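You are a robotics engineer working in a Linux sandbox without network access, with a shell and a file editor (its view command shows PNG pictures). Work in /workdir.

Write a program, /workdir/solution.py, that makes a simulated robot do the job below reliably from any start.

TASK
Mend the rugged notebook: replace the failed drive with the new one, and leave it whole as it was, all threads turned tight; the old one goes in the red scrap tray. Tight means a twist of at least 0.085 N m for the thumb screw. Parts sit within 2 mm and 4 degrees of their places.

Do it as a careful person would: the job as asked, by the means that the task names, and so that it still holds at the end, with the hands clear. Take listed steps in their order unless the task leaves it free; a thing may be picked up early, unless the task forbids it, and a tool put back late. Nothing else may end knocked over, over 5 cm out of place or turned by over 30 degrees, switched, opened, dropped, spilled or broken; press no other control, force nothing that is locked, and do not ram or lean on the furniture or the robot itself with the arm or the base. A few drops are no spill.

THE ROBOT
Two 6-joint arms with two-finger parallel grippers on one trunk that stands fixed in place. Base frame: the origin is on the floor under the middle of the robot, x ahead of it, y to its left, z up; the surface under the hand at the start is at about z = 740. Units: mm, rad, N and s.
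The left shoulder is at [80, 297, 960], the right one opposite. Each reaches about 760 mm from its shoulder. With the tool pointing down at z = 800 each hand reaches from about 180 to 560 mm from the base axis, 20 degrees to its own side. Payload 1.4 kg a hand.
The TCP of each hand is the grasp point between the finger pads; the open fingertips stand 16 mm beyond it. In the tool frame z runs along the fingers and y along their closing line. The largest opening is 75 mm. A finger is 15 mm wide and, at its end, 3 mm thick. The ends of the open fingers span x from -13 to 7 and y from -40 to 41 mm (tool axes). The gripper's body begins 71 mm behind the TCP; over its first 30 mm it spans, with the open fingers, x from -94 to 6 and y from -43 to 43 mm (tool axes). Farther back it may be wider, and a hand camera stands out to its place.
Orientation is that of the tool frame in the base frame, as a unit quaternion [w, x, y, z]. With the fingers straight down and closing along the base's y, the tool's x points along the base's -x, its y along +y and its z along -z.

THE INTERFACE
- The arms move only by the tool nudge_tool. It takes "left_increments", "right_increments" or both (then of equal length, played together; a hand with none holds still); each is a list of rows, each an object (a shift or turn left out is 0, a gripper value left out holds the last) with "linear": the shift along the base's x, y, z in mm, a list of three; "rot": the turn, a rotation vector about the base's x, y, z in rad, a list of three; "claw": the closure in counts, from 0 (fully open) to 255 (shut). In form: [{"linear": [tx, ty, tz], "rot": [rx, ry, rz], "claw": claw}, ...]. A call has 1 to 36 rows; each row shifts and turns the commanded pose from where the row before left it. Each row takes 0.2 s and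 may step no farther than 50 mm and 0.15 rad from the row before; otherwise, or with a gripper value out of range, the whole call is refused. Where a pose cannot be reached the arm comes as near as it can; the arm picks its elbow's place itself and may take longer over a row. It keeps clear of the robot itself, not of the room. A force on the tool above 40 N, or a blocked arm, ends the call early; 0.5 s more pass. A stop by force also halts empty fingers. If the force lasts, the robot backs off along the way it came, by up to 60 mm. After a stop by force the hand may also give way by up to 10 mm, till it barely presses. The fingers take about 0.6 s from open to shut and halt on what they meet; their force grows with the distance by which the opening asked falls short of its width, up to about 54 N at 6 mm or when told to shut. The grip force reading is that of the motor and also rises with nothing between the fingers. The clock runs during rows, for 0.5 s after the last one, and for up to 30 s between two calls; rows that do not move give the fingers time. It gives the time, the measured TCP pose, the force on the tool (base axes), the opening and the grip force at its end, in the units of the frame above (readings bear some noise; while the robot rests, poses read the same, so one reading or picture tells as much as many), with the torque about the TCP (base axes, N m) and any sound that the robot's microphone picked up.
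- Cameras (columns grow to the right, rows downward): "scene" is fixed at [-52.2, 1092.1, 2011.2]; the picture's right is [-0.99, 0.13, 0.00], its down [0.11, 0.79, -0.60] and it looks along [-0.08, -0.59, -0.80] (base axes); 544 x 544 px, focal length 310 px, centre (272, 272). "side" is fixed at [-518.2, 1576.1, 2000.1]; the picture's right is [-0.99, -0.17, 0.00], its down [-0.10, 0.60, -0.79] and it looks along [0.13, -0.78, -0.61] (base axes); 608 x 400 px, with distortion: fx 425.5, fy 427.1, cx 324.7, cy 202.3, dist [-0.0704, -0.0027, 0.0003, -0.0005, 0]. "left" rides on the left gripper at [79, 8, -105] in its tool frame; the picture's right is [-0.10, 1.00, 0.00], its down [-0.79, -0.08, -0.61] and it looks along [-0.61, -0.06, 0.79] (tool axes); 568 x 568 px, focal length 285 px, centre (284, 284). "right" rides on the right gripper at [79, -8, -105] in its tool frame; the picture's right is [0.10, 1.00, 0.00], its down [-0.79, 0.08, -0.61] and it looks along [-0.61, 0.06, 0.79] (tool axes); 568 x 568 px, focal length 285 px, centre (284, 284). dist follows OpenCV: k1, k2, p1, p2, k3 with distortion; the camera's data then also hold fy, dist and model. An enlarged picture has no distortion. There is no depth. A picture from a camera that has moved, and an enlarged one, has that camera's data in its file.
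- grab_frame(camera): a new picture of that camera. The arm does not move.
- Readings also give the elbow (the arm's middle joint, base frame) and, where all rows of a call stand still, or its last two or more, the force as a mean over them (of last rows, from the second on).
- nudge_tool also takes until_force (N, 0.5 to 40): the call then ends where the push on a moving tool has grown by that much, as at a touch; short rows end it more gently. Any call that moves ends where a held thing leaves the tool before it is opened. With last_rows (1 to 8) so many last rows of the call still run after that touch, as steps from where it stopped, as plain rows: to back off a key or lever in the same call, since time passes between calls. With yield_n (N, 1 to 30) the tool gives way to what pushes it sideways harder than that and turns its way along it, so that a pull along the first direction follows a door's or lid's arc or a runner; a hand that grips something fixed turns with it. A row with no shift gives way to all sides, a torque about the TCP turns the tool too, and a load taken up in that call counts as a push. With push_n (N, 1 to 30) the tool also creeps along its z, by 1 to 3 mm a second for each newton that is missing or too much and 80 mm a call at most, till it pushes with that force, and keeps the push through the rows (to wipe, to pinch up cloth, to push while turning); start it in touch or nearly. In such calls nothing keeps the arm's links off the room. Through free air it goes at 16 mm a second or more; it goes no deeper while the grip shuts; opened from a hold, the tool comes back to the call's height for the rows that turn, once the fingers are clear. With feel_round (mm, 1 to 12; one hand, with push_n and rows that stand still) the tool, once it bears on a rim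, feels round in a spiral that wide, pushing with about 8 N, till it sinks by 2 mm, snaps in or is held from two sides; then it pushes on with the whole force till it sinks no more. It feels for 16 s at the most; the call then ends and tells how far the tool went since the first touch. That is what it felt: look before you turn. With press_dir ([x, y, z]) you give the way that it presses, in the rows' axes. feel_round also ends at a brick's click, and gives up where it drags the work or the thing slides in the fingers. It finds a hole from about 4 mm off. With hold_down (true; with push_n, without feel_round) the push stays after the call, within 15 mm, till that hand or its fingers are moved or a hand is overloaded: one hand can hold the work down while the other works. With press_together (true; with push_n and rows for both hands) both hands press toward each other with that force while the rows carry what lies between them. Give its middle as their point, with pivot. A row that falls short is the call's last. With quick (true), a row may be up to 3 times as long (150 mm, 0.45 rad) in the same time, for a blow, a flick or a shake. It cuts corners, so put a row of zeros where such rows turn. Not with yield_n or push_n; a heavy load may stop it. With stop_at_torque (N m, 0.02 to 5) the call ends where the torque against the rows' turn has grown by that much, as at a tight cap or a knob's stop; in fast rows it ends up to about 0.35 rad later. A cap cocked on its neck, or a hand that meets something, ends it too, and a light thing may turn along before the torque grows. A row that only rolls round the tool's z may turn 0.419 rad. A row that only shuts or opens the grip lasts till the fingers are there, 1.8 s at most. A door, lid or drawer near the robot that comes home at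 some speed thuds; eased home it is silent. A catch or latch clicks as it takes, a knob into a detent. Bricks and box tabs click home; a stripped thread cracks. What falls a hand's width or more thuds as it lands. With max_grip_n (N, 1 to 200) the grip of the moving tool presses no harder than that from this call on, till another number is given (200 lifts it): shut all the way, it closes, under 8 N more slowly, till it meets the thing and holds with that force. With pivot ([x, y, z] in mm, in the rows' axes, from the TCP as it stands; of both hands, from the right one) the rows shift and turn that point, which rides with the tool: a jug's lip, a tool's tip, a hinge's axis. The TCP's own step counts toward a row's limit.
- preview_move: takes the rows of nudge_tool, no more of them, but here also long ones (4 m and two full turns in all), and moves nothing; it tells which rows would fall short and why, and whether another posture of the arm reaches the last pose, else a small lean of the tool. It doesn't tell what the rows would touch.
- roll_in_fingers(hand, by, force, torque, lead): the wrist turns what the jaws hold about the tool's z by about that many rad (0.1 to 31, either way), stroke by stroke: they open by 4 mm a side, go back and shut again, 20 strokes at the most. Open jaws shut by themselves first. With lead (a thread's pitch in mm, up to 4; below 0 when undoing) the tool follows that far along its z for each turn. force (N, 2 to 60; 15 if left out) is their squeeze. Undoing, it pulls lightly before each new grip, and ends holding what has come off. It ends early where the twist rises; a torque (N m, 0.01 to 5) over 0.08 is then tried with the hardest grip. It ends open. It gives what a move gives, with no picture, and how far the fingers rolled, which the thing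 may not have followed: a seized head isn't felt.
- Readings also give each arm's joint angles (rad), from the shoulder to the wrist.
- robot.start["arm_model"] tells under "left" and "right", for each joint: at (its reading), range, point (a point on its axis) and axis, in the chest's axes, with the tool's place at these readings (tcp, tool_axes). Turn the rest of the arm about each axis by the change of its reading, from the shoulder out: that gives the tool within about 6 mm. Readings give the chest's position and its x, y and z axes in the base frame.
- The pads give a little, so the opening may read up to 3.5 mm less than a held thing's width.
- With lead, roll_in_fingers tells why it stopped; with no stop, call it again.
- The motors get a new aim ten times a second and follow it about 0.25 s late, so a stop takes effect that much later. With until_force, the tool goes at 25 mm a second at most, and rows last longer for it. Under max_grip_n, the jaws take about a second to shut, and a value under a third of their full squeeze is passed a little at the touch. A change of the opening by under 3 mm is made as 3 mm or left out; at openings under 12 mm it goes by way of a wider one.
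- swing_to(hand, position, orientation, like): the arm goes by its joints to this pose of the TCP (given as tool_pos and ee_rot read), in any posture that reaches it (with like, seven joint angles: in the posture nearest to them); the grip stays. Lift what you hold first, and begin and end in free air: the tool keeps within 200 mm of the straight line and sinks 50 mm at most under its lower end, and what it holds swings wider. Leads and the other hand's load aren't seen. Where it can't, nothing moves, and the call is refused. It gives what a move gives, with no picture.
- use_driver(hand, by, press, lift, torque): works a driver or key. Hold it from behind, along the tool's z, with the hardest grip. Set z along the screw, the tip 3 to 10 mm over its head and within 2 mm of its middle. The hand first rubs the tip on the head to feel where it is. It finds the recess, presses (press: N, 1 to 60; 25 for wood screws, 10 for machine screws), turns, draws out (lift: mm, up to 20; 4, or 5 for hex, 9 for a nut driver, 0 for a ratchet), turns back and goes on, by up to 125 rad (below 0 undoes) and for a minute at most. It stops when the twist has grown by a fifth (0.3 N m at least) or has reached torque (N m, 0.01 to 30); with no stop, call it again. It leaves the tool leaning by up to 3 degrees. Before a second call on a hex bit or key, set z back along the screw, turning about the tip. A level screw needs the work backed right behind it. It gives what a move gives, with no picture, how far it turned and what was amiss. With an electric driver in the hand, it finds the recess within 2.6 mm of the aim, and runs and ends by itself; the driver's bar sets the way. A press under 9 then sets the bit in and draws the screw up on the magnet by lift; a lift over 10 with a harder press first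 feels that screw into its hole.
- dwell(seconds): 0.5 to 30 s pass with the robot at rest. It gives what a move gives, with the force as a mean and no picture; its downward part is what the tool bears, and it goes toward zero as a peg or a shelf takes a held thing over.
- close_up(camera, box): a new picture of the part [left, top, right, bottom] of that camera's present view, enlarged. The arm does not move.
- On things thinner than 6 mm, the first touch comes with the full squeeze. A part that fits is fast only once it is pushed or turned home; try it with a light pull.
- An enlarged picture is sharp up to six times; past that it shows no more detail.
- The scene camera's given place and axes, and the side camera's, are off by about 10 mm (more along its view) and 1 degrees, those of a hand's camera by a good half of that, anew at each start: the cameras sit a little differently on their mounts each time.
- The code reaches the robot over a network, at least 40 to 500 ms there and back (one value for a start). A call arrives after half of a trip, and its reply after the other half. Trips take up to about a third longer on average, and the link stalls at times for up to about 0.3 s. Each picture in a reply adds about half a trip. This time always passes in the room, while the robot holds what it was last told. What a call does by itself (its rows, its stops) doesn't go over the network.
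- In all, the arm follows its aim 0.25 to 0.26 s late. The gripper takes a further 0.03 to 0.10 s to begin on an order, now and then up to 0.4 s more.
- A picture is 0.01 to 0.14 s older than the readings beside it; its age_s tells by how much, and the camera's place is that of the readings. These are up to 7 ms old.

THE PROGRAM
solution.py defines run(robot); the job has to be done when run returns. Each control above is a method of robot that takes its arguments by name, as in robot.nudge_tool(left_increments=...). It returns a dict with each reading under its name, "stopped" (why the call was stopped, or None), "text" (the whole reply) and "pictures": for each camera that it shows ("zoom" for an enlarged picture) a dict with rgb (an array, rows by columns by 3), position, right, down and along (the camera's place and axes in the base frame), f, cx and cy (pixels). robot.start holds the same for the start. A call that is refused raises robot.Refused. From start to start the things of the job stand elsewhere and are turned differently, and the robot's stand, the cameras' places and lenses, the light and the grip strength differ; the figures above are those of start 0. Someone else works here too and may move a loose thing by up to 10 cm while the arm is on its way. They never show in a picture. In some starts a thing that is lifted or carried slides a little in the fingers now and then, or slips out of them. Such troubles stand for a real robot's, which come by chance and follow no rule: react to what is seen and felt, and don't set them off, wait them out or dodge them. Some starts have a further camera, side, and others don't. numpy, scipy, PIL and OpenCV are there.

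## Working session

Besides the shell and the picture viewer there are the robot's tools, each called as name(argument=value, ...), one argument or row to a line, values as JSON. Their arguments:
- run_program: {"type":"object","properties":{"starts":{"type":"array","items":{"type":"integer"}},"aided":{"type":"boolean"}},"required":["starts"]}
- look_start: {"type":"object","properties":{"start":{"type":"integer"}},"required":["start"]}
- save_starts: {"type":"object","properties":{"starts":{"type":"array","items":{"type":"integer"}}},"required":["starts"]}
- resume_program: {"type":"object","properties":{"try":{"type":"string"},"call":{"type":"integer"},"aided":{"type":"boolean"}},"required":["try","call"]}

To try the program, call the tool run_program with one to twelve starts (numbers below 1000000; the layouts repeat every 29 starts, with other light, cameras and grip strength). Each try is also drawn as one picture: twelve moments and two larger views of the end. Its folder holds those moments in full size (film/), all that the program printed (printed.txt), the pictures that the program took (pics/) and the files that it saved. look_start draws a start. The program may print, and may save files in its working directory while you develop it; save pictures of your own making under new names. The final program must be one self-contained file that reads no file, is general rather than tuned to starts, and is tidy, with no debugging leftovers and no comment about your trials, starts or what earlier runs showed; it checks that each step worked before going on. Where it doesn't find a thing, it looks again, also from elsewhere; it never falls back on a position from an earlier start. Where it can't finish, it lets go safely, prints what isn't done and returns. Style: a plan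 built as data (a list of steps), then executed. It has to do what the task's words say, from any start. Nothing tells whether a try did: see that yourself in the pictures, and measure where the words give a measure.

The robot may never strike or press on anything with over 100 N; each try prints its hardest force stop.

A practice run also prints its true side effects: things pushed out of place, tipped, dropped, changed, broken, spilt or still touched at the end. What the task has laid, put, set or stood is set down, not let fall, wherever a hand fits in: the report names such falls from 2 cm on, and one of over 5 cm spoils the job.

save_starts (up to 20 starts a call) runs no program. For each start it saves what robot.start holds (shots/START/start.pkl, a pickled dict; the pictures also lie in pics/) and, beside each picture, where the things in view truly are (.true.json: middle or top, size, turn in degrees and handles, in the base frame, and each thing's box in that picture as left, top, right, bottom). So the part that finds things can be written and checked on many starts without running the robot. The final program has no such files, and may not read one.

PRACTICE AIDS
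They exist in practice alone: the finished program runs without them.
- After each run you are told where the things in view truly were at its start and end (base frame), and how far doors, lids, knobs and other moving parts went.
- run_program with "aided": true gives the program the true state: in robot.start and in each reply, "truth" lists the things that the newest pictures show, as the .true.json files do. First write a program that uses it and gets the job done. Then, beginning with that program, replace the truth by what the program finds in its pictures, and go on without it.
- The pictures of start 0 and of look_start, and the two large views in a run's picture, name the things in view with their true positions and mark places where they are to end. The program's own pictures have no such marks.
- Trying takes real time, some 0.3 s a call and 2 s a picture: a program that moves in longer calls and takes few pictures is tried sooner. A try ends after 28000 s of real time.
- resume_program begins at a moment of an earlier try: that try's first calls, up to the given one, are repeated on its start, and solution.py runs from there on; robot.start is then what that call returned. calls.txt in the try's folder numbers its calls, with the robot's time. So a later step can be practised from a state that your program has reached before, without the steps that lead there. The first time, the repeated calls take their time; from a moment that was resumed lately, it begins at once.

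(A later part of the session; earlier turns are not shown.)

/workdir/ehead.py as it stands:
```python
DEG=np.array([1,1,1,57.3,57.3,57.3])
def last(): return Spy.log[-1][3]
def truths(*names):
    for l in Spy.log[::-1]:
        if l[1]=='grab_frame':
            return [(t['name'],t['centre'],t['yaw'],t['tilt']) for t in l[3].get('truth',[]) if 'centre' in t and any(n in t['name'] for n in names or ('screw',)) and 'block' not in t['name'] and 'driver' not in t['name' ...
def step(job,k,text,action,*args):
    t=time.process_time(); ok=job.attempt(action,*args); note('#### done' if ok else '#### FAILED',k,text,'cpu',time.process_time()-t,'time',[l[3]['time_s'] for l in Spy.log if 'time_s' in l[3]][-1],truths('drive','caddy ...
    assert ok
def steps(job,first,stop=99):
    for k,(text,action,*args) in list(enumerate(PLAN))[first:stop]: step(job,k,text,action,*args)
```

```bash
cd /workdir && cat src/job.py
```

```text
# ---------------------------------------------------------------- the skills

QUARTER = np.pi / 2
PITCH, THREAD = 0.7, 5.0        # of a thumb screw: mm a turn, and how far it runs in at most
LOOSE, HEAD = 4.2, 12.8         # how high it stands when it is free, and its width in the jaws
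LIGHT, FIRM = 22, 200           # squeezes, N
TIGHT = 0.085 + 0.07            # N m: the twist that is asked for, and the wrist's friction
SWIVELS = (0, 0.3, -0.3, 0.6, -0.6)
DRIVE_GRIPS = (0, 0, 10.8), [(-QUARTER, 5.2), (QUARTER, 5.2), (0, 22), (np.pi, 22)]
GRIPS = {   # the spot that the fingertips reach down to; for each way of taking the thing, the hand's yaw and the width
    "battery": ((0, 0, 19.8), [(-QUARTER, 51.6), (QUARTER, 51.6)]),
    "cover": ((0, 0, 4.8), [(-QUARTER, 11.6), (QUARTER, 11.6), (0, 63.2), (np.pi, 63.2)]),
    "caddy": ((0, -39.4, 13.2), [(0, 5), (np.pi, 5)]),
    "old drive": DRIVE_GRIPS, "new drive": DRIVE_GRIPS,
    **dict.fromkeys(HOLES, ((0, 0, 1), [(yaw, HEAD) for yaw in SWIVELS]))}
UPRIGHT, SLANTED = (0.25, 0.35, 0.45, 0.0), (0.55, 0.65, 0.72, 0.8, 0.87, -0.2)      # tilts of the hand
ENTRY = {   # how far over its seat a part first meets it, and how far over it the part may rest till it is pressed home
    "battery": (18.5, 8), "cover": (5.5, 2.5), "caddy": (10, 2.5), "new drive": (6.5, 3)}
SINK = {"block": 8, "notebook": 3.8}    # how far a loose screw sinks into a hole
FEELERS = ((0, 0), (-1.2, 0), (0, 0), (1.2, 0), (0, 1), (0, -1), (-2.4, 0), (2.4, 0))     # ahead of the hand, and aside
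CLIPPED = ("battery", "old drive", "new drive")
RIM = (-52, -131, 46)       # where the other hand holds the notebook down
LEFT_AREA, RIGHT_AREA = (-60, 200), (-140, -220)    # beside the notebook: where parts wait, where they change hands
SAFE = BENCH + 75
ATTEMPTS = 8


class Unseen(Trouble):
    """A picture doesn't show a thing where it should be."""

    def __init__(self, part, hand):
        super().__init__(f"I don't see the {part.name} where it should be")
        self.part, self.hand = part, hand


class Grip(NamedTuple):
    """A way to hold a thing."""
    hand: Hand
    at: np.ndarray      # the tool's pose on the thing
    width: float
    upright: bool
    flaw: float         # how much less safely it holds than the best way
    ease: float = 0.5   # the reach that the arm has to spare

    @property
    def cost(self):
        return self.flaw - self.ease


def pinching(spot, yaw, tilt):
    """The tool pose whose fingertips reach down to a spot and close on what stands on it."""
    T = pointing((0, 0, 0), yaw, tilt)
    T[:3, 3] = np.array(spot) - [*apply(T, (0.5, 0, 12.5))[:2], apply(T, [(6, 0, 16), (-6, 0, 16)])[:, 2].min()]
    return T


class Job(World):

    # -- getting about

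    def fly(self, hand, T, opening=None):
        """Goes to pose T over everything that stands on the bench."""
        part = self.held(hand)
        low = apply(part.at, part.corners) if part else np.array([(0, 0, 20)])
        ends = [raised(end, max(SAFE - apply(end, low)[:, 2].min(), 0)) for end in (hand.pose, T)]
        stops = [stop for stop, before in zip([*ends, T], [hand.pose, *ends])
                 if norm(gap(stop, before) * [1, 1, 1, 99, 99, 99]) > 2]
        hand.travel(*stops, speed=110 if part else 170, opening=opening)

    def retire(self, hand):
        """Takes a hand out of the other's way."""
        T = pointing((310, 420 * hand.side, 980), 0, 0.2)
        if norm(gap(T, hand.pose)[:3]) > 30:
            self.fly(hand, T)

    def hover(self, hand, place, height=240, yaw=0.0, tilt=0.05):
        """Brings a hand high over a place on the bench, or as near to that as it can, leaning toward the place."""
        T = pointing((max(place[0] - 30, 260), place[1], BENCH + height), yaw, tilt)
        facing = placed(*place[:2], BENCH, hand.bearing(T))
        nearer = [facing @ pointing((-30 - 300 * lean, 0, height), 0, lean) for lean in (0.2, 0.35, 0.5, 0.7)]
        self.retire(hand.other)
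        self.fly(hand, next(filter(hand.ease, [T, *nearer]), nearer[-1]))

    def see(self, hand, *needed):
        for part in self.look(hand, *needed):
            raise Unseen(part, hand)

    def align(self, hand, part, aim, within, **where):
        """Looks and corrects in turn till the tool is at the pose that aim() gives."""
        for _ in range(4):
            before = aim()
            self.see(hand, part)
            was = hand.links
            miss = hand.settle(aim(), within, **where)
            note("  align", miss, gap(aim(), hand.pose) * DEG)
            if np.abs(hand.links - was).max() < 0.01 and norm(gap(aim(), before)[:3]) < 1:
                return

    # -- finding

    def calibrate(self, hand):
        """Finds how the camera truly sits on the gripper, from the fingertips before the wall."""
        for height, tilt in ((1080, 1.15), (1120, 1.25), (1150, 1.05)):
            hand.travel(pointing((380, 300 * hand.side, height), 0, tilt), speed=200)
            rays, tips = [], []
            for opening in (25, OPEN):
                hand.drive([], opening=opening, still=3)
                view = View(self.robot.close_up(camera=hand.name, box=[150, 130, 430, 410])["pictures"]["zoom"])
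                rays += [view.rays(pixel)[:2] for pixel in fingertips(view)]
                tips += [(6, side * (hand.opening / 2 + 1.57), 15.5) for side in (-1, 1)]

            def misses(step):
                at = apply(inv(moved(hand.mount, step)), tips)
                return np.r_[1400 * (at[:, :2] / at[:, 2:] - rays).ravel(), step[:3] / 6, step[3:] / 0.01]

            fit = least_squares(misses, np.zeros(6)) if len(rays) == len(tips) else None
            note("calibrate", fit and fit.cost, fit and fit.x * DEG)
            if fit and fit.cost < 20:
                hand.mount = moved(hand.mount, fit.x)
                return
        raise Trouble(f"I don't see the {hand.name} fingertips")

    def find(self, part, hand, place, within=300, levels=(BENCH,), poses=()):
        """Looks for a thing round a place, from one side after the other."""
        for offset in ((0, 0), (70, 0), (0, 110), (0, -110), (-70, 0), (120, 100), (120, -100)):
            self.hover(hand, np.add(place[:2], offset))
            if self.spot(part, hand, place, within, levels, poses):
                return
        raise Trouble(f"I don't find the {part.name}")

    def survey(self):
        for hand in self.hands:
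            self.calibrate(hand)
        self.notebook.at = pose()
        for name in SEATS.keys() - {"new drive"}:
            self.seat(self.parts[name], Site(self.notebook, SEATS[name]))
        self.find(self.notebook, self.left, (410, 190))
        for hand, x, y, *how in ((self.left, 20, 0, 160, 0, 0.2), (self.left, 30, 20, 120, -QUARTER, 0.25),
                                 (self.right, -70, -130, 190, 0.7, 0.3), (self.right, -10, -120, 110, 0.7, 0.7)):
            self.hover(hand, apply(self.notebook.at, (x, y, 0)), *how)
            self.see(hand, self.notebook)

    def sites(self, hand, area, part, yaws):
        """Free places on the bench for a thing, the nearest to an area first."""
        middle, bare, found = apply(self.notebook.at, (*area, 0)), 0, {}
        for ahead, aside in ((0, 160), (110, 110), (0, 50)):
            self.hover(hand, middle + (ahead, aside * hand.side, 0))
            points, seen = self.bare(hand, self.view(hand))
            bare = bare | seen
        if part.base is self.bench:
            bare[part.covers(points, 10)] = 1
        for yaw in yaws:
            outline = apply(placed(0, 0, 0, yaw), part.corners + 10 * np.sign(part.corners))[:, :2] / CELL + 40
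            footprint = cv2.fillConvexPoly(np.zeros((81, 81), np.uint8), cv2.convexHull(np.int32(outline.round())), 1)
            free = cv2.erode(bare, footprint)
            for at in points[free > 0][np.argsort(cv2.distanceTransform(free, cv2.DIST_L2, 3)[free > 0])]:
                found[yaw, at[0] // 30, at[1] // 30] = placed(*at[:2], 0, yaw + yaw_of(self.notebook.at))
        note("sites", len(found))
        return [Site(self.bench, T) for T in sorted(found.values(), key=lambda T: norm(T[:2, 3] - middle[:2]))[:100]]

    # -- taking

    def ease(self, grip, site):
        """How easily a hand comes down to a grip at a site; 0 if it can't, or not clear of the things round it."""
        T, things = site.pose @ grip.at, (part for part in self.parts.values() if part.base or part is self.bench)
        return 0 if any(part.nears(apply(T, HULL)) for part in things) else grip.hand.ease(T, 65)

    def grips(self, part, site, among=None):
        """The grips that suit a thing at a site, best first. On the notebook the left hand works, upright at clips."""
        spot, ways = GRIPS[part.name]
        if among is None:
            among = [Grip(hand, pinching(spot, yaw, tilt), width, tilt in UPRIGHT,
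                          1.6 * (tilt - UPRIGHT[0]) ** 2 + 0.5 * (width != ways[0][1]))
                     for hand, (yaw, width), tilt in product(self.hands, ways, UPRIGHT + SLANTED)]
        if site.base is self.notebook:
            among = [grip for grip in among if grip.hand is self.left and (grip.upright or part.name not in CLIPPED)]
        among = (grip._replace(ease=min(grip.ease, self.ease(grip, site))) for grip in among)
        return sorted((grip for grip in among if grip.ease), key=lambda grip: grip.cost)

    def route(self, part, sites):
        """Of the first few sites to which a hand can take a thing, the easiest, and the grip; None if there is none."""
        among = self.grips(part, part.site)
        routes = islice(((site, grip) for site in sites for grip in self.grips(part, site, among)[:1]), 4)
        return min(routes, key=lambda route: round(route[1].cost, 1), default=None)

    def stop(self, part, sites):
        """The site on the bench at which a thing is best gripped anew on its way to one of these sites."""
        legs = self.grips(part, part.site), next(filter(None, (self.grips(part, site) for site in sites)), [])
        stops = self.sites(self.right, RIGHT_AREA, part, np.arange(-1.5, 1.6, 0.5))
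        return sorted(stops, key=lambda stop: sum(min((grip.cost for grip in self.grips(part, stop, leg)), default=9)
                                                  for leg in legs) + norm(stop.at - stops[0].at) / 400)[:1]

    def sockets(self, base, T):
        """The sites for a screw at pose T on a thing: turned so that it faces the left arm, or more and more aside."""
        facing = self.left.bearing(base.at @ T) - yaw_of(base.at @ T)
        return [Site(base, T @ placed(0, 0, 0, facing + yaw)) for yaw in SWIVELS]

    def grasp(self, part, hand, grip, width):
        self.retire(hand.other)
        self.fly(hand, raised(part.at @ grip, 60), OPEN)
        self.see(hand, part)
        hand.travel(raised(part.at @ grip, 20), speed=70)
        self.align(hand, part, lambda: raised(part.at @ grip, 18), 1.0)
        hand.press(part.at @ grip, 0 if part.name in HOLES else 1, 25, width + 12)
        hand.arrive(part.at @ grip, 2.5)
        note("  at grip", gap(hand.pose, part.at @ grip) * DEG, hand.force)
        if part.name in HOLES:
            self.look(hand, part.base)
            hand.jaws(0, LIGHT)
        hand.jaws(0, FIRM)
        note("  shut", hand.opening, gap(hand.pose, part.at @ grip) * DEG)
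        require(-3.5 < hand.opening - width < 1.5, f"the fingers have missed the {part.name}")
        self.attach(part, hand)
        hand.heard = ""
        if part.hidden:
            self.define(part, pose(gap(part.at, inv(grip))[:3] * [1, 0, 1]) @ inv(grip), 0, np.zeros(6), hand)
            note("  in hand", gap(part.at, inv(grip))[:3])
        else:
            self.look(hand)

    def lift(self, part):
        """Lifts a thing that should be free; one that is still held isn't forced."""
        hand, start = part.hand, part.hand.pose
        if part.origin.base is self.notebook:
            hand.drive(hand.line(raised(start, 16), 20), 0, still=2)
            note("  lifted", gap(hand.pose, start) * DEG, hand.force)
            if hand.pose[2, 3] < start[2, 3] + 4:
                hand.press(start, 0)
                self.release(part, part.origin)
                if part.name in HOLES:
                    self.undo(part.name)
                raise Trouble(f"the {part.name} doesn't come up")
        hand.drive(hand.line(raised(start, 35), 30), 0, still=1)
        hand.expect_load(2)

    def pull(self, part):
        """Pulls a clipped part straight up, while the other hand holds the notebook down."""
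        hand, other = part.hand, part.hand.other
        hold = pinching(RIM, other.bearing(self.notebook.at @ pose(RIM)) - yaw_of(self.notebook.at) - 0.1, 0.85)
        other.jaws(0)
        self.fly(other, self.notebook.at @ moved(hold, (-30, -35, 40)))
        self.look(other, self.notebook)
        other.travel(raised(self.notebook.at @ hold, 12), raised(self.notebook.at @ hold, 7), speed=60)
        other.settle(raised(self.notebook.at @ hold, 5), 2.5)
        other.press(self.notebook.at @ hold, 20)
        note("  holding", gap(other.pose, self.notebook.at @ hold) * DEG, other.force)
        start = hand.pose
        try:
            hand.drive(hand.line(raised(start, 65), 25), 0, still=2)
            note("  pulled", gap(hand.pose, start) * DEG, hand.force)
            if hand.pose[2, 3] < start[2, 3] + 40:
                hand.press(start, 0)
                raise Trouble(f"the {part.name} doesn't come out")
        finally:
            other.press(self.notebook.at @ hold, 0, start=20)
            other.travel(raised(self.notebook.at @ hold, 12), self.notebook.at @ moved(hold, (-30, -35, 40)), speed=80)
            self.retire(other)
            self.loosen(self.notebook, 1)
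        hand.expect_load(2)

    # -- putting

    def holding(self, part, site, height=0):
        """The tool's pose with a held thing so high over a site."""
        return raised(site.pose, height) @ inv(part.at)

    def release(self, part, site):
        hand = part.hand
        self.rest(part, site.base, apply(site.at, part.corners)[:, 2].min())
        self.withdraw(hand)

    def withdraw(self, hand):
        hand.jaws(hand.opening + 13)
        hand.expect_load(0)
        hand.drive(hand.line(raised(hand.pose, 25), 50), still=1)
        hand.travel(raised(hand.pose, 25), opening=OPEN)

    def put(self, part, site):
        """Sets a held thing down."""
        hand = part.hand
        self.fly(hand, self.holding(part, site, 45))
        self.see(hand, part, *({site.base} - {self.bench}))
        hand.travel(self.holding(part, site, 25), speed=50)
        self.look(hand)
        hand.settle(self.holding(part, site, 22), 2, point=part.at[:3, 3])
        hand.press(self.holding(part, site), 2, 25)
        note("  put", gap(hand.pose, self.holding(part, site)) * DEG, hand.force)
        require(gap(hand.pose, self.holding(part, site))[2] < 6, f"the {part.name} doesn't come down to its place")
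< truncated lines 289-322 >
...at) < entry - 1.5:
                hand.press(self.holding(part, site), 3, 15)
                if self.depth(part, seat) < proud:
                    return
        raise Trouble(f"the {part.name} doesn't go into its seat")

    def probe(self, screw, site, depth):
        """Lets a held screw down onto a site, and so much deeper if it can; tells how far it still had to go."""
        hand, point, end = screw.hand, screw.at[:3, 3], Site(site.base, raised(site.at, -depth))
        way = hand.sweep(point) / hand.sweep(point)[2]
        hand.travel(moved(self.holding(screw, site), 6 * way), speed=40)
        self.align(hand, site.base, lambda: moved(self.holding(screw, site), 5 * way), 0.5,
                   span=7, point=point, way=way)
        hand.dip(gap(screw.pose, site.pose)[2] + 2, point)
        hand.press(self.holding(screw, end), 3, 15)
        return self.depth(screw, end)

    def plant(self, screw, seat):
        """Sticks a held screw into a hole. A touch beside that first tells how far it stands out of the fingers."""
        hand, entry = screw.hand, SINK[seat.base.name]
        self.fly(hand, self.holding(screw, seat, entry + 25))
        self.see(hand, seat.base)
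        height = self.probe(screw, Site(seat.base, moved(seat.at, (0, -7, entry))), 0)
        require(abs(height) < 6, f"the {screw.name} doesn't stand upright in the fingers")
        screw.at = inv(hand.pose) @ raised(screw.pose, -height)
        require(any(self.probe(screw, site, entry) < entry / 2 for site in self.around(screw, seat, entry)),
                f"the {screw.name} doesn't go into its hole")
        self.check_lean(screw, seat)

    def check_lean(self, screw, seat):
        """Fingers that have come down beside the hole tell that the screw has tipped in them; it is drawn out again."""
        hand, lean = screw.hand, (inv(screw.pose) @ seat.pose)[0, 3] / 11
        if 0.3 < abs(lean) < 0.8:
            screw.at = screw.at @ pose((0, 0, 4), (0, -lean, 0)) @ pose((0, 0, -4))
            hand.drive(hand.line(moved(hand.pose, 20 * screw.pose[:3, 2]), 20), 0, still=2)
            screw.goal = max((Site(seat.base, seat.at @ placed(0, 0, 0, yaw)) for yaw in np.arange(-2.4, 2.5, 0.3)),
                             key=lambda site: self.ease(Grip(hand, inv(screw.at), HEAD, False, 0), site))
            raise Trouble(f"the {screw.name} has tipped in the fingers")

    def insert(self, part, seat):
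        """Sets a held part into its seat; one that clips in is pressed, harder and harder, till it is heard to snap."""
        hand = part.hand

        def unlatched(_=None):
            return part.name in CLIPPED and "snap" not in hand.heard

        if "snap" not in hand.heard:
            (self.plant if part.name in HOLES else self.lower)(part, seat)
        for force in takewhile(unlatched, (16, 24, 31)):
            hand.press(self.holding(part, seat), force)
            note("  pressed", force, gap(hand.pose, self.holding(part, seat)) * DEG, hand.force, hand.heard)
            hand.press(self.holding(part, seat), 0, start=force)
        self.release(part, seat)
        require(not unlatched(), f"the {part.name} hasn't snapped home")
        self.loosen(seat.base, 0.5)
        self.see(hand, part)
        beside, over = self.offset(part, seat)
        require(beside < (2 if seat.base is self.notebook else 3.5) and over < 2, f"the {part.name} doesn't sit right")

    def carry(self, part, sites):
        """Takes a thing to the first of these sites that suits; goes on with one that is on its way already."""
        if part.hand is None:
            route = self.route(part, sites)
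            require(route, f"I find no way for the {part.name}")
            part.goal, grip = route
            note("route", part.name, grip.hand.name, grip.width, np.arccos(-grip.at[2, 2]), grip.ease, part.goal.base.name, part.goal.at[:3, 3], yaw_of(part.goal.at))
            clipped = part.name in CLIPPED and norm(gap(part.at, self.notebook.at @ SEATS[part.name])[:3]) < 10
            self.grasp(part, grip.hand, grip.at, grip.width)
            (self.pull if clipped else self.lift)(part)
        (self.insert if part.goal.base.name in SINK else self.put)(part, part.goal)

    def deliver(self, part, sites):
        """Takes a thing to one of these sites; where that can't be done in one go, by way of a stop on the bench."""
        if part.goal.base is self.bench if part.hand else not self.route(part, sites):
            self.carry(part, [] if part.hand else self.stop(part, sites))
        self.carry(part, sites)

    # -- screws

    def stroke(self, hand, seat):
        """The tilt, and the yaws from and to, with which the hand turns a screw farthest in one stroke."""
        bearing, best = hand.bearing(seat) - yaw_of(seat), (0,)
        for tilt in (0.25, 0.35, 0.45, 0.55, 0.65, 0.72):
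            ends = []
            for way in SIDES:
                yaws = bearing + way * np.arange(0, 1.55, 0.1)
                ends += list(takewhile(lambda yaw: hand.ease(seat @ pinching((0, 0, 20), yaw, tilt)) > 0.12, yaws))[-1:]
            if ends:
                best = max(best, (ends[0] - ends[1] - 1.5 * tilt, tilt, ends[1], ends[0]))
        require(best[0] > 0, "a screw is out of reach")
        return best[1:]

    def work(self, screw, way):
        """Turns a thumb screw, stroke by stroke: out till it is free (way 1), or in till it is tight (way -1)."""
        hand = self.left
        self.retire(self.right)
        tilt, *ends = self.stroke(hand, self.notebook.at @ SEATS[screw.name])
        begin, end = ends[::way]
        note("stroke", tilt, begin, end)

        def grip(yaw, height):
            return self.notebook.at @ SEATS[screw.name] @ pinching((0, 0, 1 + height), yaw, tilt)

        def arc(first, last, height, pace, hop=0):
            shares = np.linspace(0, 1, int(abs(last - first) / pace) + 2)[1:]
            heights = height + hop * np.abs(np.sin(np.pi * shares)) ** 0.5
            return hand.track(map(grip, first + (last - first) * shares, heights))

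        def inspect(first, *others):
            """How high the screw stands; one that doesn't show upright in its hole counts as not yet turned."""
            halfway = self.sockets(self.notebook, raised(SEATS[screw.name], THREAD / 2))[0]
            self.seat(screw, halfway, (0.7, 0.7, 3, 0.05, 0.05, 0.01))
            hand.travel(grip(first, 24), opening=50)
            for last, yaw in zip((first, *others), others):
                self.see(hand, self.notebook)
                hand.drive(arc(last, yaw, 24, 0.28), still=3, quick=True)
            if self.look(hand, screw):
                return 0 if way > 0 else THREAD
            note("  screw", gap(screw.at, self.notebook.at @ SEATS[screw.name]) * DEG, truths())
            return (inv(self.notebook.at @ SEATS[screw.name]) @ screw.at)[2, 3]

        def turn(height, squeeze, share=1.0):
            quick, last = bool(0.3 < height < THREAD - 1.2), begin + share * (end - begin)
            hand.arrive(grip(begin, height), 2.8)
            hand.drive(arc(begin, last, height, 0.28 if quick else 0.14), pushes=2.5, opening=0, still=1,
                       max_grip_n=squeeze, quick=quick)
            width, twist = hand.opening, hand.torque[2]
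            note("  turn" if way > 0 else "  screwed", height, squeeze, width, twist, gap(hand.pose, grip(last, height))[:3])
            require(abs(width - HEAD) < 2, f"the fingers have missed the {screw.name}")
            hand.drive(arc(last, begin, height, 0.28, 3), opening=26, still=1, quick=True)
            note("     back", gap(hand.pose, grip(begin, height))[:3])
            return twist

        self.fly(hand, grip(end, 24))
        height = np.clip(inspect(end, (begin + end) / 2, begin) * (1 if way > 0 else 1.4), 0, THREAD)
        strokes = int(((THREAD - height if way > 0 else height) / PITCH + 0.3) * 2 * np.pi / abs(end - begin)) + 1
        hand.settle(grip(begin, 20), 1.2)
        hand.drive(hand.line(grip(begin, height), 30), opening=42, still=1)
        if way > 0:
            turn(height, FIRM, 0.6)
        for _ in range(strokes):
            height = np.clip(height + (end - begin) / 2 / np.pi * PITCH, 0, THREAD)
            turn(height, LIGHT)
        if way < 0:
            hard = (share for share in (0.6, 0.7, 0.8) * 4 if turn(0, FIRM, share) > TIGHT)
            require(next(hard, None) and next(hard, None), f"the {screw.name} doesn't get tight")
        hand.drive(hand.line(grip(begin, 24), 50), still=1)
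        height = inspect(begin, end)
        require(height > THREAD / 2 if way > 0 else height < 1.5, f"the {screw.name} hasn't run its whole way")

    # -- the steps of the plan

    def undo(self, name):
        self.work(self.parts[name], 1)

    def tighten(self, name):
        screw = self.parts[name]
        if screw.base is not self.notebook:
            self.deliver(screw, self.sockets(self.notebook, raised(SEATS[name], LOOSE)))
        self.work(screw, -1)

    def stow(self, name):
        self.carry(self.parts[name], self.sockets(self.parts["block"], placed(0, HOLES[name], 16)))

    def remove(self, name, neighbour=None):
        """Lays a part beside the notebook; a neighbour that leaves it no room there is first laid anew."""
        part = self.parts[name]
        sites = [] if self.held(self.left) else self.sites(self.left, LEFT_AREA, part, (QUARTER, 0))
        if neighbour and not part.hand and not self.route(part, sites):
            self.remove(neighbour)
            return self.remove(name)
        self.carry(part, sites)

    def stack(self, name, other):
        spots = [placed(0, y, 3.6, yaw) for yaw in (-QUARTER, 0, QUARTER, np.pi) for y in (75, -75)]
        self.carry(self.parts[name], [Site(self.parts[other], T) for T in spots])

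    def seek(self, name, place):
        self.find(self.parts[name], self.right, apply(self.notebook.at, (*place, 0)))

    def install(self, name):
        self.deliver(self.parts[name], [Site(self.notebook, SEATS[name])])

    def scrap(self, name):
        """Lays a thing in the tray: flat in its middle or, for want of reach, toward a corner, its near edge first."""
        part, tray = self.parts[name], self.parts["tray"]
        spots = [placed(0, 0, 4, side) @ pose((x - 34, y, 0), (0, -tip, 0)) @ placed(34, 0, 0, yaw)
                 for x, y, tip in ((0, 0, 0), *((7 * tip - 11, -15, tip) for tip in (0, 0.2, 0.4, 0.48, 0.56)))
                 for side, yaw in product((0, np.pi), repeat=2)]
        if part.base is not tray:
            self.deliver(part, [Site(tray, T) for T in spots])

    def confirm(self, name):
        """Looks whether a scrapped thing is still where it was laid."""
        self.hover(self.right, self.parts[name].pose[:3, 3])
        self.see(self.right, self.parts[name])
        self.scrap(name)

    def finish(self):
        """Sets back what a hand still holds, and takes both hands clear."""
        for hand in sorted(self.hands, key=lambda hand: hand.pose[2, 3]):
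            part = self.held(hand)
            if part:
                self.fly(hand, self.holding(part, part.origin, 25))
                hand.press(self.holding(part, part.origin), 2)
                self.release(part, part.origin)
            elif hand.pose[2, 3] < SAFE:
                self.withdraw(hand)
            self.retire(hand)

    # -- mishaps

    def recover(self, trouble):
        """Frees the hands, and looks for what has slipped out of them or isn't where it was."""
        for hand in self.hands:
            hand.drive([], still=2)
            part = self.held(hand)
            if part and hand.opening < 2:
                self.drop(part)
            elif part and norm(gap(hand.pose, self.holding(part, part.origin))[:3]) < 6:
                self.release(part, part.origin)
            elif not part and hand.pose[2, 3] < SAFE:
                self.withdraw(hand)
        if isinstance(trouble, Unseen):
            part, hand = trouble.part, trouble.hand
            if part.hand:
                self.loosen(part, 6)
            elif part.base is not self.bench:
                self.find(part.base, hand, part.base.at[:3, 3], 150)
            if part.base is self.bench or part.base and part.name not in HOLES and self.look(hand, part):
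                self.find(part, hand, part.at[:3, 3], 150, {BENCH, round(part.at[2, 3] / 3 - BENCH / 3) * 3 + BENCH})

    def drop(self, part):
        """Looks for a thing that has slipped out of the fingers, below where that happened."""
        hand, fell, origin = part.hand, part.pose, part.origin.pose
        if part.name in HOLES:
            self.seat(part, min(part.origin, part.goal, key=lambda site: norm(gap(site.pose, fell)[:3])))
            return self.withdraw(hand)
        self.suppose(part, placed(*fell[:2, 3], BENCH, yaw_of(fell)), hand, True)
        self.withdraw(hand)
        middle = (fell[:3, 3] + origin[:3, 3]) / 2
        self.find(part, hand, middle, norm(fell[:3, 3] - middle) + 80, (BENCH + 10, BENCH + 38), [raised(origin, 3)])

    def attempt(self, action, *arguments):
        """Does a step of the plan, anew after each mishap; tells whether it is done."""
        trouble = None
        for _ in range(ATTEMPTS):
            try:
                if trouble:
                    self.recover(trouble)
                action(self, *arguments)
                return True
            except (Trouble, self.robot.Refused, ValueError, IndexError) as mishap:
                print(mishap)
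                mark(self, f"trouble{Spy.n}")
                trouble = mishap
        return False


PLAN = [
    ("find the notebook", Job.survey),
    ("find the screw block", Job.seek, "block", (-25, -265)),
    ("take out the battery", Job.remove, "battery"),
    ("undo the cover's left screw", Job.undo, "left screw"),
    ("put the left screw in the block", Job.stow, "left screw"),
    ("undo the cover's right screw", Job.undo, "right screw"),
    ("put the right screw in the block", Job.stow, "right screw"),
    ("take off the cover", Job.remove, "cover", "battery"),
    ("undo the caddy's screw", Job.undo, "inner screw"),
    ("put the caddy's screw in the block", Job.stow, "inner screw"),
    ("take off the caddy and lay it on the cover", Job.stack, "caddy", "cover"),
    ("find the new drive", Job.seek, "new drive", (-140, -280)),
    ("find the scrap tray", Job.seek, "tray", (60, -300)),
    ("put the failed drive in the tray", Job.scrap, "old drive"),
    ("fit the new drive", Job.install, "new drive"),
    ("fit the caddy", Job.install, "caddy"),
    ("fit the caddy's screw and tighten it", Job.tighten, "inner screw"),
    ("fit the cover", Job.install, "cover"),
    ("fit the cover's left screw and tighten it", Job.tighten, "left screw"),
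    ("fit the cover's right screw and tighten it", Job.tighten, "right screw"),
    ("fit the battery", Job.install, "battery"),
    ("see that the failed drive is still in the tray", Job.confirm, "old drive"),
]
```

```bash
cd /workdir && sed -n 286,325p src/job.py; cat src/vision.py
```

```text
        hand.press(self.holding(part, site), 2, 25)
        note("  put", gap(hand.pose, self.holding(part, site)) * DEG, hand.force)
        require(gap(hand.pose, self.holding(part, site))[2] < 6, f"the {part.name} doesn't come down to its place")
        self.release(part, site)
        self.see(hand, part)

    def offset(self, part, seat):
        """How far a part lies beside a seat, and how high over it its highest corner is."""
        T = inv(seat.pose) @ part.pose
        note("  offset", gap(T, pose()) * DEG, apply(T, part.corners)[:, 2].max())
        return norm(T[:2, 3]), apply(T, part.corners)[:, 2].max()

    def depth(self, part, seat):
        """How far a held part, which may have nudged what it goes into, has still to go down."""
        nudge = 1 if part.name in HOLES else 0.2
        self.loosen(seat.base, nudge)
        self.look(part.hand)
        self.loosen(seat.base, nudge)
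        return self.offset(part, seat)[1]

    def around(self, part, seat, height):
        """The sites, so high over a seat, at which a held part is tried one after the other."""
        aside = (seat.at @ inv(part.at))[:3, 1] * [1, 1, 0]
        ahead = np.cross(aside, (0, 0, 1))
        return [Site(seat.base, moved(seat.at, a * ahead + b * aside + (0, 0, height))) for a, b in FEELERS]

    def lower(self, part, seat):
        """Lowers a held part into its seat."""
        hand, (entry, proud) = part.hand, ENTRY[part.name]
        self.fly(hand, self.holding(part, seat, entry + 25))
        self.see(hand, seat.base, part)
        for site in self.around(part, seat, 0):
            hand.travel(self.holding(part, site, entry + 4), speed=40)
            self.align(hand, part, lambda: self.holding(part, site, entry + 3), 0.7,
                       span=np.abs(part.corners).max(), point=part.at[:3, 3])
            hand.press(self.holding(part, site, entry - 4), 1, 15)
            if self.depth(part, seat) < entry - 1.5:
                hand.press(self.holding(part, site), 3, 15)
                if self.depth(part, seat) < proud:
                    return
# ---------------------------------------------------------------- seeing: models of boxes fitted to a picture's edges

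SIDE_SHADE = 0.6    # how light a side is beside a top
EDGE_RISE = 0.09    # the least relative rise that counts as an edge
PIXEL_DOUBT = 2.0


class View:
    """A picture of a hand camera: its lens, its pixels, and what the gripper hides."""

    def __init__(self, picture):
        self.f, self.centre = picture["f"], np.array([picture["cx"], picture["cy"]]) - 0.5
        self.rgb = cv2.GaussianBlur(np.asarray(picture["rgb"], np.float32), (0, 0), 0.7)
        self.size = np.array(self.rgb.shape[1::-1])
        self.hidden = np.zeros(self.rgb.shape[:2], np.uint8)

    def pixels(self, points):
        return points[..., :2] / np.maximum(points[..., 2:], 1) * self.f + self.centre

    def rays(self, pixels):
        return np.concatenate([(pixels - self.centre) / self.f, np.ones_like(pixels[..., :1])], -1)

    @cached_property
    def slope(self):
        """Which way each colour rises at each pixel; about as long at faint edges as at strong ones."""
        smooth = np.log(cv2.GaussianBlur(self.rgb, (0, 0), 1.3) + 12)
        slope = np.stack([cv2.Sobel(smooth, cv2.CV_32F, 1, 0), cv2.Sobel(smooth, cv2.CV_32F, 0, 1)], -1) / 8
        slope[self.hidden > 0], slope[[0, -1]], slope[:, [0, -1]] = 0, 0, 0
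        return slope / (np.sqrt((slope ** 2).sum((2, 3), keepdims=True)) + 0.045)

    def hide(self, points, margin=4):
        hull = cv2.convexHull(np.clip(self.pixels(points), -5000, 5000).astype(np.int32))
        cv2.fillConvexPoly(self.hidden, hull, 1)
        cv2.polylines(self.hidden, [hull], True, 1, 2 * margin)

    def shows(self, pixels, margin=4):
        inside = ((pixels > margin) & (pixels < self.size - 1 - margin)).all(-1)
        at = np.clip(pixels, 0, self.size - 1).astype(int)
        return inside & (self.hidden[at[..., 1], at[..., 0]] == 0)

    def colours(self, pixels):
        at = [pixels[..., 1], pixels[..., 0]]
        return np.stack([map_coordinates(self.rgb[..., k], at, order=1, mode="nearest") for k in range(3)], -1)


def cast(rays, scene):
    """Depth and colour of what each ray from the camera meets first. scene: pairs of solids and their pose."""
    depth, colour = np.full(len(rays), 1e5), np.full((len(rays), 3), np.nan)
    for solids, T in scene:
        origin, ways = -T[:3, 3] @ T[:3, :3], T[:3, :3].T @ rays.T + 1e-9
        for solid in solids:
            a, b = (solid[0:6:2] - origin)[:, None] / ways, (solid[1:6:2] - origin)[:, None] / ways
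            enter, leave = np.minimum(a, b), np.maximum(a, b)
            if solid[9] == ROUND:
                off, square = origin[:2] - (solid[0:4:2] + solid[1:4:2]) / 2, (ways[:2] ** 2).sum(0)
                nearest = -off @ ways[:2] / square
                half = np.sqrt(np.maximum(nearest ** 2 - (off @ off - (solid[1] - solid[0]) ** 2 / 4) / square, 0))
                enter[:2], leave[:2] = nearest - half, nearest + half
            near = enter.max(0)
            hit = np.flatnonzero((near < leave.min(0)) & (near > 0) & (near < depth))
            lit = (enter[2, hit] == near[hit]) | (solid[9] == BLUNT)
            depth[hit], colour[hit] = near[hit], solid[6:9] * np.where(lit, 1, SIDE_SHADE)[:, None]
    return depth, colour


def edge_points(solids, spacing=3.0):
    """Rows of points along the solids' sharp edges: the place, the edge's direction and the solid's number."""
    rows = []
    for number, solid in enumerate(solids):
        span, lines = solid[:6].reshape(3, 2), []
        if solid[9] == ROUND:
            radius = (solid[1] - solid[0]) / 2
            angles = np.linspace(0, 2 * np.pi, int(12 * radius / spacing), endpoint=False)
            out = np.c_[np.cos(angles), np.sin(angles), 0 * angles]
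            lines = [np.c_[[*span[:2].mean(1), z] + radius * out, np.cross((0, 0, 1), out)] for z in span[2]]
        for axis in range({SHARP: 3, BLUNT: 2}.get(solid[9], 0)):
            (low, high), one, two = span[axis], (axis + 1) % 3, (axis + 2) % 3
            count = max(int((high - low) / spacing), 2)
            for u, v in product(span[one], span[two]) if high - low >= 3 else ():
                lines.append(np.zeros((count, 6)))
                lines[-1][:, [one, two, 3 + axis]] = u, v, 1
                lines[-1][:, axis] = np.linspace(low, high, 2 * count + 1)[1::2]
        thick = np.ptp(span[2]) > 0.6
        rows += [np.c_[line, np.full(len(line), number)] for line in lines if thick or line[0, 2] == span[2, 1]]
    return np.concatenate(rows + [np.empty((0, 7))])


def flanks(solids, T):
    """Rows like those of edge_points, along the outlines that round solids at pose T show to the camera."""
    rows = [np.empty((0, 7))]
    for number in np.flatnonzero((solids[:, 9] == ROUND) & (solids[:, 5] - solids[:, 4] > 3)):
        span = solids[number, :6].reshape(3, 2)
        middle, radius = span[:2].mean(1), np.ptp(span[0]) / 2
        x, y = inv(T)[:2, 3] - middle
        for angle in np.arctan2(y, x) + np.multiply(SIDES, np.arccos(min(radius / np.hypot(x, y), 1))):
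            place = middle + radius * np.array([np.cos(angle), np.sin(angle)])
            rows.append([(*place, z, 0, 0, 1, number) for z in np.linspace(*span[2], 13)[1::2]])
    return np.concatenate(rows)


class Edges:
    """The edge points of a thing that a picture should show, with the change of colour across each."""

    def __init__(self, view, rows, T, scene):
        self.view, self.points, self.ways, self.owners = view, rows[:, :3], rows[:, 3:6], rows[:, 6]
        at = apply(T, self.points)
        self.keep((at[:, 2] > 20) & view.shows(view.pixels(at)))
        at, pixels, across = self.project(T)
        offsets = np.array([-2.0, -0.1, 0.1, 2.0])[:, None, None]
        depth, colour = cast(view.rays(pixels + offsets * across).reshape(-1, 3), scene)
        depth, colour = depth.reshape(4, -1), np.log(colour.reshape(4, -1, 3))
        near, far = colour[2] - colour[1], colour[3] - colour[0]
        contrast, exposed = norm(near, axis=1), np.abs(depth[1:3].min(0) - at[:, 2]) < 1.2
        keep = exposed & (contrast > 0.4) & (norm(far - near, axis=1) < 0.42 * contrast)
        self.change, self.weights = near[keep] / contrast[keep, None], np.minimum(contrast[keep] / 1.4, 1)
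        self.keep(keep)

    def keep(self, which):
        self.points, self.ways, self.owners = self.points[which], self.ways[which], self.owners[which]

    def project(self, T):
        """The points in the camera's frame, their pixels, and the directions across their edges."""
        at = apply(T, self.points)
        pixels = self.view.pixels(at)
        along = self.view.pixels(at + self.ways @ T[:3, :3].T * 0.1) - pixels
        return at, pixels, along[:, ::-1] * [1, -1] / (norm(along, axis=1, keepdims=True) + 1e-9)

    def misses(self, T, reach):
        """How many pixels each point lies off the picture's edge (nan: none), and how a step of T would change that."""
        at, pixels, across = self.project(T)
        steps = np.arange(-reach - 1.5, reach + 1.51, 0.5)
        spots, along = pixels[:, None] + steps[:, None] * across[:, None], across[:, None, ::-1] * [1, -1]
        profile = sum(self.view.colours(spots + k * along) for k in (-1.5, 0, 1.5)) / 3
        profile /= profile.mean(1, keepdims=True) + 12
        rise = ((profile[:, 3:] - profile[:, :-3]) * self.change[:, None]).sum(2)
        steps = (steps[3:] - 0.75)[1:-1]
        before, peak, after = rise[:, :-2], rise[:, 1:-1], rise[:, 2:]
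        merit = np.where((peak >= before) & (peak > after) & (peak > EDGE_RISE),
                         np.minimum(peak, 0.5) * np.exp(-0.5 * (steps / reach) ** 2), 0)
        best = np.arange(len(pixels)), merit.argmax(1)
        fraction = 0.25 * (before[best] - after[best]) / np.minimum(before[best] + after[best] - 2 * peak[best], -1e-9)
        miss = np.where((merit[best] > 0) & self.view.shows(pixels, 2), steps[best[1]] + fraction, np.nan)
        return miss, self.slopes(T)

    def slopes(self, T):
        at, _, across = self.project(T)
        pull = np.c_[across, -(across * at[:, :2]).sum(1) / at[:, 2]] * self.view.f / at[:, 2:] @ T[:3, :3]
        return np.hstack([pull, np.cross(self.points, pull)])


def search(view, group, T, doubt):
    """The step of pose T, within its doubt, at which the picture best meets the edges of things that ride on T."""
    points = np.concatenate([apply(on, edges.points) for edges, on in group])
    wanted = np.concatenate([edges.change[:, :, None] * edges.project(T @ on)[2][:, None, :] for edges, on in group])
    points, wanted = (rows[::max(len(rows) // 200, 1)] for rows in (points, wanted))
    chance, root = np.random.default_rng(0), np.linalg.cholesky(doubt + 1e-10 * np.eye(6))
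    best = np.zeros((1, 6))
    for width, count, kept in ((1.2, 2000, 40), (0.5, 2000, 20), (0.3, 1200, 10), (0.15, 800, 4), (0.07, 400, 1)):
        tried = np.r_[best, best[chance.integers(len(best), size=count)] + width * chance.normal(size=(count, 6))]
        steps = tried @ root.T
        at = points @ Rotation.from_rotvec(steps[:, 3:]).as_matrix().transpose(0, 2, 1) + steps[:, None, :3]
        at = np.clip(np.round(view.pixels(apply(T, at))), 0, view.size - 1).astype(int)
        score = (np.maximum((view.slope[at[..., 1], at[..., 0]] * wanted).sum((2, 3)), 0) ** 2).mean(1)
        best = tried[np.argsort(0.001 * (tried ** 2).sum(1) - score)[:kept]]
    return root @ best[0]


def hues(rgb):
    """Colours on a scale of ratios, on which their hue counts for more than their brightness."""
    logs = np.log(rgb + 20)
    return 3 * logs - 2 * logs.mean(-1, keepdims=True)


def match(view, camera, boxes, plane, within):
    """Likely poses (score, pose) of a thing that stands on a plane, near its origin, seen from this camera pose."""
    cell = np.clip(np.ptp(boxes[:, :4]) / 45, 0.7, 5)
    radius = int(np.abs(boxes[:, :4]).max() * 1.3 / cell) + 3
    span = 2 * int(within / cell) + 1
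    cells = cell * (np.arange(span + 2 * radius) - span // 2 - radius)
    points = apply(inv(camera) @ plane, grid(cells, np.median(boxes[:, 5])))
    pixels = view.pixels(points)
    seen = view.shows(pixels, 1) & (points[..., 2] > 20)
    picture = hues(cv2.remap(view.rgb, pixels.astype(np.float32), None, cv2.INTER_LINEAR))
    inside = np.zeros((2 * radius + 1,) * 2, np.float32)
    sketch = np.full((*inside.shape, 3), MAT, np.float32)
    for box in boxes[np.argsort(boxes[:, 5], kind="stable")]:
        x0, x1, y0, y1 = np.round(box[:4] / cell + radius + 0.5).astype(int)
        sketch[y0:y1, x0:x1], inside[y0:y1, x0:x1] = box[6:9], 1
    sketch, inside = hues(cv2.GaussianBlur(sketch, (0, 0), 0.8)), cv2.dilate(inside, np.ones((5, 5)))
    layers = [seen.astype(np.float32), *(picture[..., k] * seen for k in range(3)), (picture ** 2).sum(2) * seen]
    size = (fft.next_fast_len(len(cells)),) * 2
    spectra, found = [fft.rfft2(layer, size) for layer in layers], []
    for yaw in np.radians(np.arange(-180, 180, 6)):
        turn = cv2.getRotationMatrix2D((radius, radius), -np.degrees(yaw), 1)
        mask, shape = (cv2.warpAffine(image, turn, inside.shape, borderMode=cv2.BORDER_REPLICATE)
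                       for image in (inside, sketch))
        kernels = [np.conj(fft.rfft2(kernel, size)) for kernel in
                   (mask, *(shape[..., k] * mask for k in range(3)), (shape ** 2).sum(2) * mask)]

        def total(*pairs):
            return fft.irfft2(sum(spectra[a] * kernels[b] for a, b in pairs), size)[:span, :span]

        count = np.maximum(total((0, 0)), 1)
        ours, theirs = (np.array([total(pair[::way]) for pair in ((1, 0), (2, 0), (3, 0))]) for way in (1, -1))
        shared = total((1, 1), (2, 2), (3, 3)) - (ours * theirs).sum(0) / count
        spreads = (total((4, 0)) - (ours ** 2).sum(0) / count) + (total((0, 4)) - (theirs ** 2).sum(0) / count)
        score = 2 * shared / (spreads + 0.02 * mask.sum()) * np.minimum(count / mask.sum() / 0.7, 1)
        row, column = np.unravel_index(score.argmax(), score.shape)
        found.append((score.max(), plane @ placed(cells[column + radius], cells[row + radius], 0, yaw)))
    distinct = []
    for score, guess in sorted(found, key=lambda pair: -pair[0]):
        if all(norm(gap(guess, other) * [1, 1, 1, 1, 1, 60]) > 25 for _, other in distinct):
            distinct.append((score, guess))
    return distinct[:4]


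def fingertips(view):
    """The pixels of the two fingertips, which stand dark before a light ground; none if they don't."""
    grey = cv2.GaussianBlur(view.rgb.mean(2), (0, 0), 1.0)
    dark, light = np.percentile(grey[int(0.6 * len(grey)):], 15), np.percentile(grey[len(grey) // 3:len(grey) // 2], 70)
    count, labels, stats, _ = cv2.connectedComponentsWithStats((grey < (dark + light) / 2).astype(np.uint8))
    rooted = [k for k in range(1, count) if stats[k, 1] + stats[k, 3] == len(grey) and stats[k, 4] > 2000]
    fingers = np.isin(labels, rooted)
    tops = np.where(fingers.any(0), fingers.argmax(0), len(grey))
    tips = []
    for _ in range(2):
        column = tops.argmin()
        row, reach = tops[column], int(view.f / 16)
        if not 8 < row < 0.7 * len(grey):
            return []
        left = max(column - reach // 3, 0)
        patch = grey[row - 4:row + 5, left:column + reach // 3]
        cover = np.clip((np.median(patch[0]) - patch) / (np.median(patch[0]) - patch.min()), 0, 1)
        cover = np.where(cover < 0.15, 0, cover).sum(0)
        tips.append([left + cover @ np.arange(len(cover)) / cover.sum(), row + 4.5 - np.sort(cover)[-3:].mean()])
        tops[max(column - 2 * reach, 0):column + 2 * reach] = len(grey)
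    return np.array(sorted(tips))
```

```bash
cd /workdir && ls runs | tail -40; cat e.py | head -80; cat devhead.py; cat final.py; cat build.py
```

```text
047_start49
047_start53
047_start54
047_start57
047_start70
048_start53
049_start100
049_start58
049_start62
049_start63
049_start64
049_start68
049_start73
049_start78
049_start80
049_start81
049_start83
049_start85
050_start58
050_start62
050_start80
051_start45
052_start45
053_start80
054_start80
055_start80
056_start80
057_start80
058_start129
058_start59
058_start60
058_start65
058_start66
058_start72
058_start74
058_start76
058_start77
058_start87
058_start91
058_start98
def main(job):
    steps(job,0); step(job,'fin','finish',Job.finish)
import pickle, base64, zlib, time
np.set_printoptions(precision=2, suppress=True, linewidth=220)
def _f(a):
    if isinstance(a, dict): return ' '.join(f'{getattr(k,"name",k)}:{_f(v)}' for k, v in a.items())
    if isinstance(a, (float, np.floating)): return f'{a:.2f}'
    return str(a)
class Spy:
    n = 0
    log = []
    def __init__(s, robot): s._r = robot; s.start = robot.start; s.Refused = robot.Refused
    def __getattr__(s, k):
        def call(**kw):
            r = getattr(s._r, k)(**kw); Spy.n += 1
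            Spy.log.append((Spy.n, k, kw, {a: b for a, b in r.items() if a != 'pictures'}))
            if r.get('stopped'): note('STOP', r['stopped'][:150])
            extra = [a for a in r if 'sound' in a or 'out of reach' in a or 'heard' in a]
            if extra: note('EXTRA', {a: r[a] for a in extra})
            return r
        return call
import builtins
NOTES = []
def note(*a): NOTES.append(' '.join([f'[{Spy.n}]', *map(_f, a)]))
def print(*a, **k): NOTES.append(' '.join(map(str, a))); builtins.print(*[str(x)[-120:] for x in a], **k)
def dump(job, small=False):
    job.age(); doubt=job.doubt; k=len(ERROR_SPREAD)
    if small:
        M=block_diag(job.left.sway(), job.right.sway(), np.eye(job.size-2*k)); doubt=M@doubt@M.T
    hs = [{k: v for k, v in h.__dict__.items() if k not in ('robot', 'other')} for h in job.hands]
    ps = {n: {**{k: v for k, v in p.__dict__.items() if k not in ('boxes', 'rows', 'hand', 'slot', 'base', 'body', 'corners', 'origin', 'goal')}, 'sites': [x and (x.base.name, x.at) for x in (p.origin, p.goal)], 'base': p.base and p.base.name, 'hand': p.hand and p.hand.name, 'slot': p.slot} for n, p in job.parts.items()}
    return pickle.loads(pickle.dumps(dict(n=Spy.n, hands=hs, parts=ps, doubt=doubt, small=small, memo=getattr(job, 'memo', None))))
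def load(robot, d, cls=None):
    job = object.__new__(cls or Job); job.robot = robot; job.hands = []; k=len(ERROR_SPREAD); old=len(d['hands'][0]['error'])==15
    for h in d['hands']:
        H = object.__new__(Hand); H.__dict__.update(pickle.loads(pickle.dumps(h))); H.robot = robot; job.hands.append(H)
    job.slots = {hand: slice(k * i, k * i + k) for i, hand in enumerate(job.hands)}
    job.parts = {name: Part(name, boxes, slice(2*k + 6 * i, 2*k + 6 + 6 * i)) for i, (name, boxes) in enumerate(SHAPES.items())}
    job.size = 2*k + 6 * len(SHAPES); E=np.eye(k,6,-6) if d.get('small') else np.eye(k)[:,[12,13,14,*range(12)]] if old else np.eye(k)
    M = block_diag(E,E,np.eye(job.size-2*k)); job.doubt = M @ d['doubt'] @ M.T
    if old:
        for H in job.hands: H.error=E@H.error; H.wander=E@H.wander+np.r_[np.zeros(15),ERROR_SPREAD[15:]**2]
    for n, p in d['parts'].items():
        P = job.parts[n]
        P.__dict__.update({k: v for k, v in p.items() if k not in ('hand', 'slot', 'base', 'sites')}); P.origin, P.goal = [x and Site(job.parts[x[0]], x[1]) for x in p.get('sites', [None, None])]; P.base = job.parts.get(p.get('base')); P.hand = {None: None, 'left': job.hands[0], 'right': job.hands[1]}[p['hand']]
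    job.left, job.right = job.hands; job.left.other, job.right.other = job.right, job.left; job.bench, job.notebook = job.parts['bench'], job.parts['notebook']
    job.memo = d.get('memo'); Spy.n = d['n']
    return job
MARKS = {}
SHORT = []
VIEWS = {}
def mark(job, name): MARKS[name] = d = dump(job); d['doubt'] = d['doubt'] if name.isdigit() or 'trouble' in name else None; note('== mark', name)
_view = World.view
def _spied_view(self, hand):
    v = _view(self, hand); VIEWS[Spy.n] = (hand.name, dump(self, True)); return v
World.view = _spied_view
def flush(): open('notes.txt','w').write('\n'.join(NOTES)+'\n'); pickle.dump(dict(log=Spy.log, marks=MARKS, views=VIEWS, short=SHORT), open('log.pkl', 'wb'))
# final.py : src without the development lines -> solution.py
import re,build,ast
s=open('src/doc.txt').read()+build.source()+'\n\n'+open('src/main.txt').read()
s=''.join(l for l in s.splitlines(True) if not re.match(r'\s*(note\(|mark\(|SHORT\.append)',l))
s=s.replace('miss = hand.settle(aim()','hand.settle(aim()')
assert not re.search(r'\b(Spy|DEG|truths?|note|mark|SHORT)\b',s)
ast.parse(s); open('solution.py','w').write(s); print(len(s.splitlines()),'lines',len(s),'bytes; longest',max(map(len,s.splitlines())))
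# build.py [try mark] : src + devhead + e.py -> solution.py (dev); e.py defines main(job)
import sys,pickle,base64,zlib,os
SRC=['head','model0','geom','model','hand','vision','world','job']
def source(): return '\n\n'.join(open(f'/workdir/src/{f}.py').read() for f in SRC if os.path.exists(f'/workdir/src/{f}.py'))
if __name__=='__main__':
    s=source()+'\n\n'+open('/workdir/devhead.py').read()+open('/workdir/ehead.py').read()+open('/workdir/e.py').read(); state='None'
    if len(sys.argv)==2: state=[l for l in open(f'/workdir/runs/{sys.argv[1]}/solution.py') if l.startswith('STATE=')][0][6:]
    if len(sys.argv)>2:
        d=pickle.load(open(f'/workdir/runs/{sys.argv[1]}/log.pkl','rb'))['marks'][sys.argv[2]]; print('resume at call',d['n'])
        state=repr(base64.b64encode(zlib.compress(pickle.dumps(d))))
    s+=f'''
STATE={state}
def run(robot):
    robot=Spy(robot)
    job=load(robot,pickle.loads(zlib.decompress(base64.b64decode(STATE)))) if STATE else Job(robot)
    try: main(job)
    except Exception:
        import traceback; print(traceback.format_exc())
    mark(job,'end'); flush()
'''
    compile(s,'solution.py','exec'); open('/workdir/solution.py','w').write(s)
```

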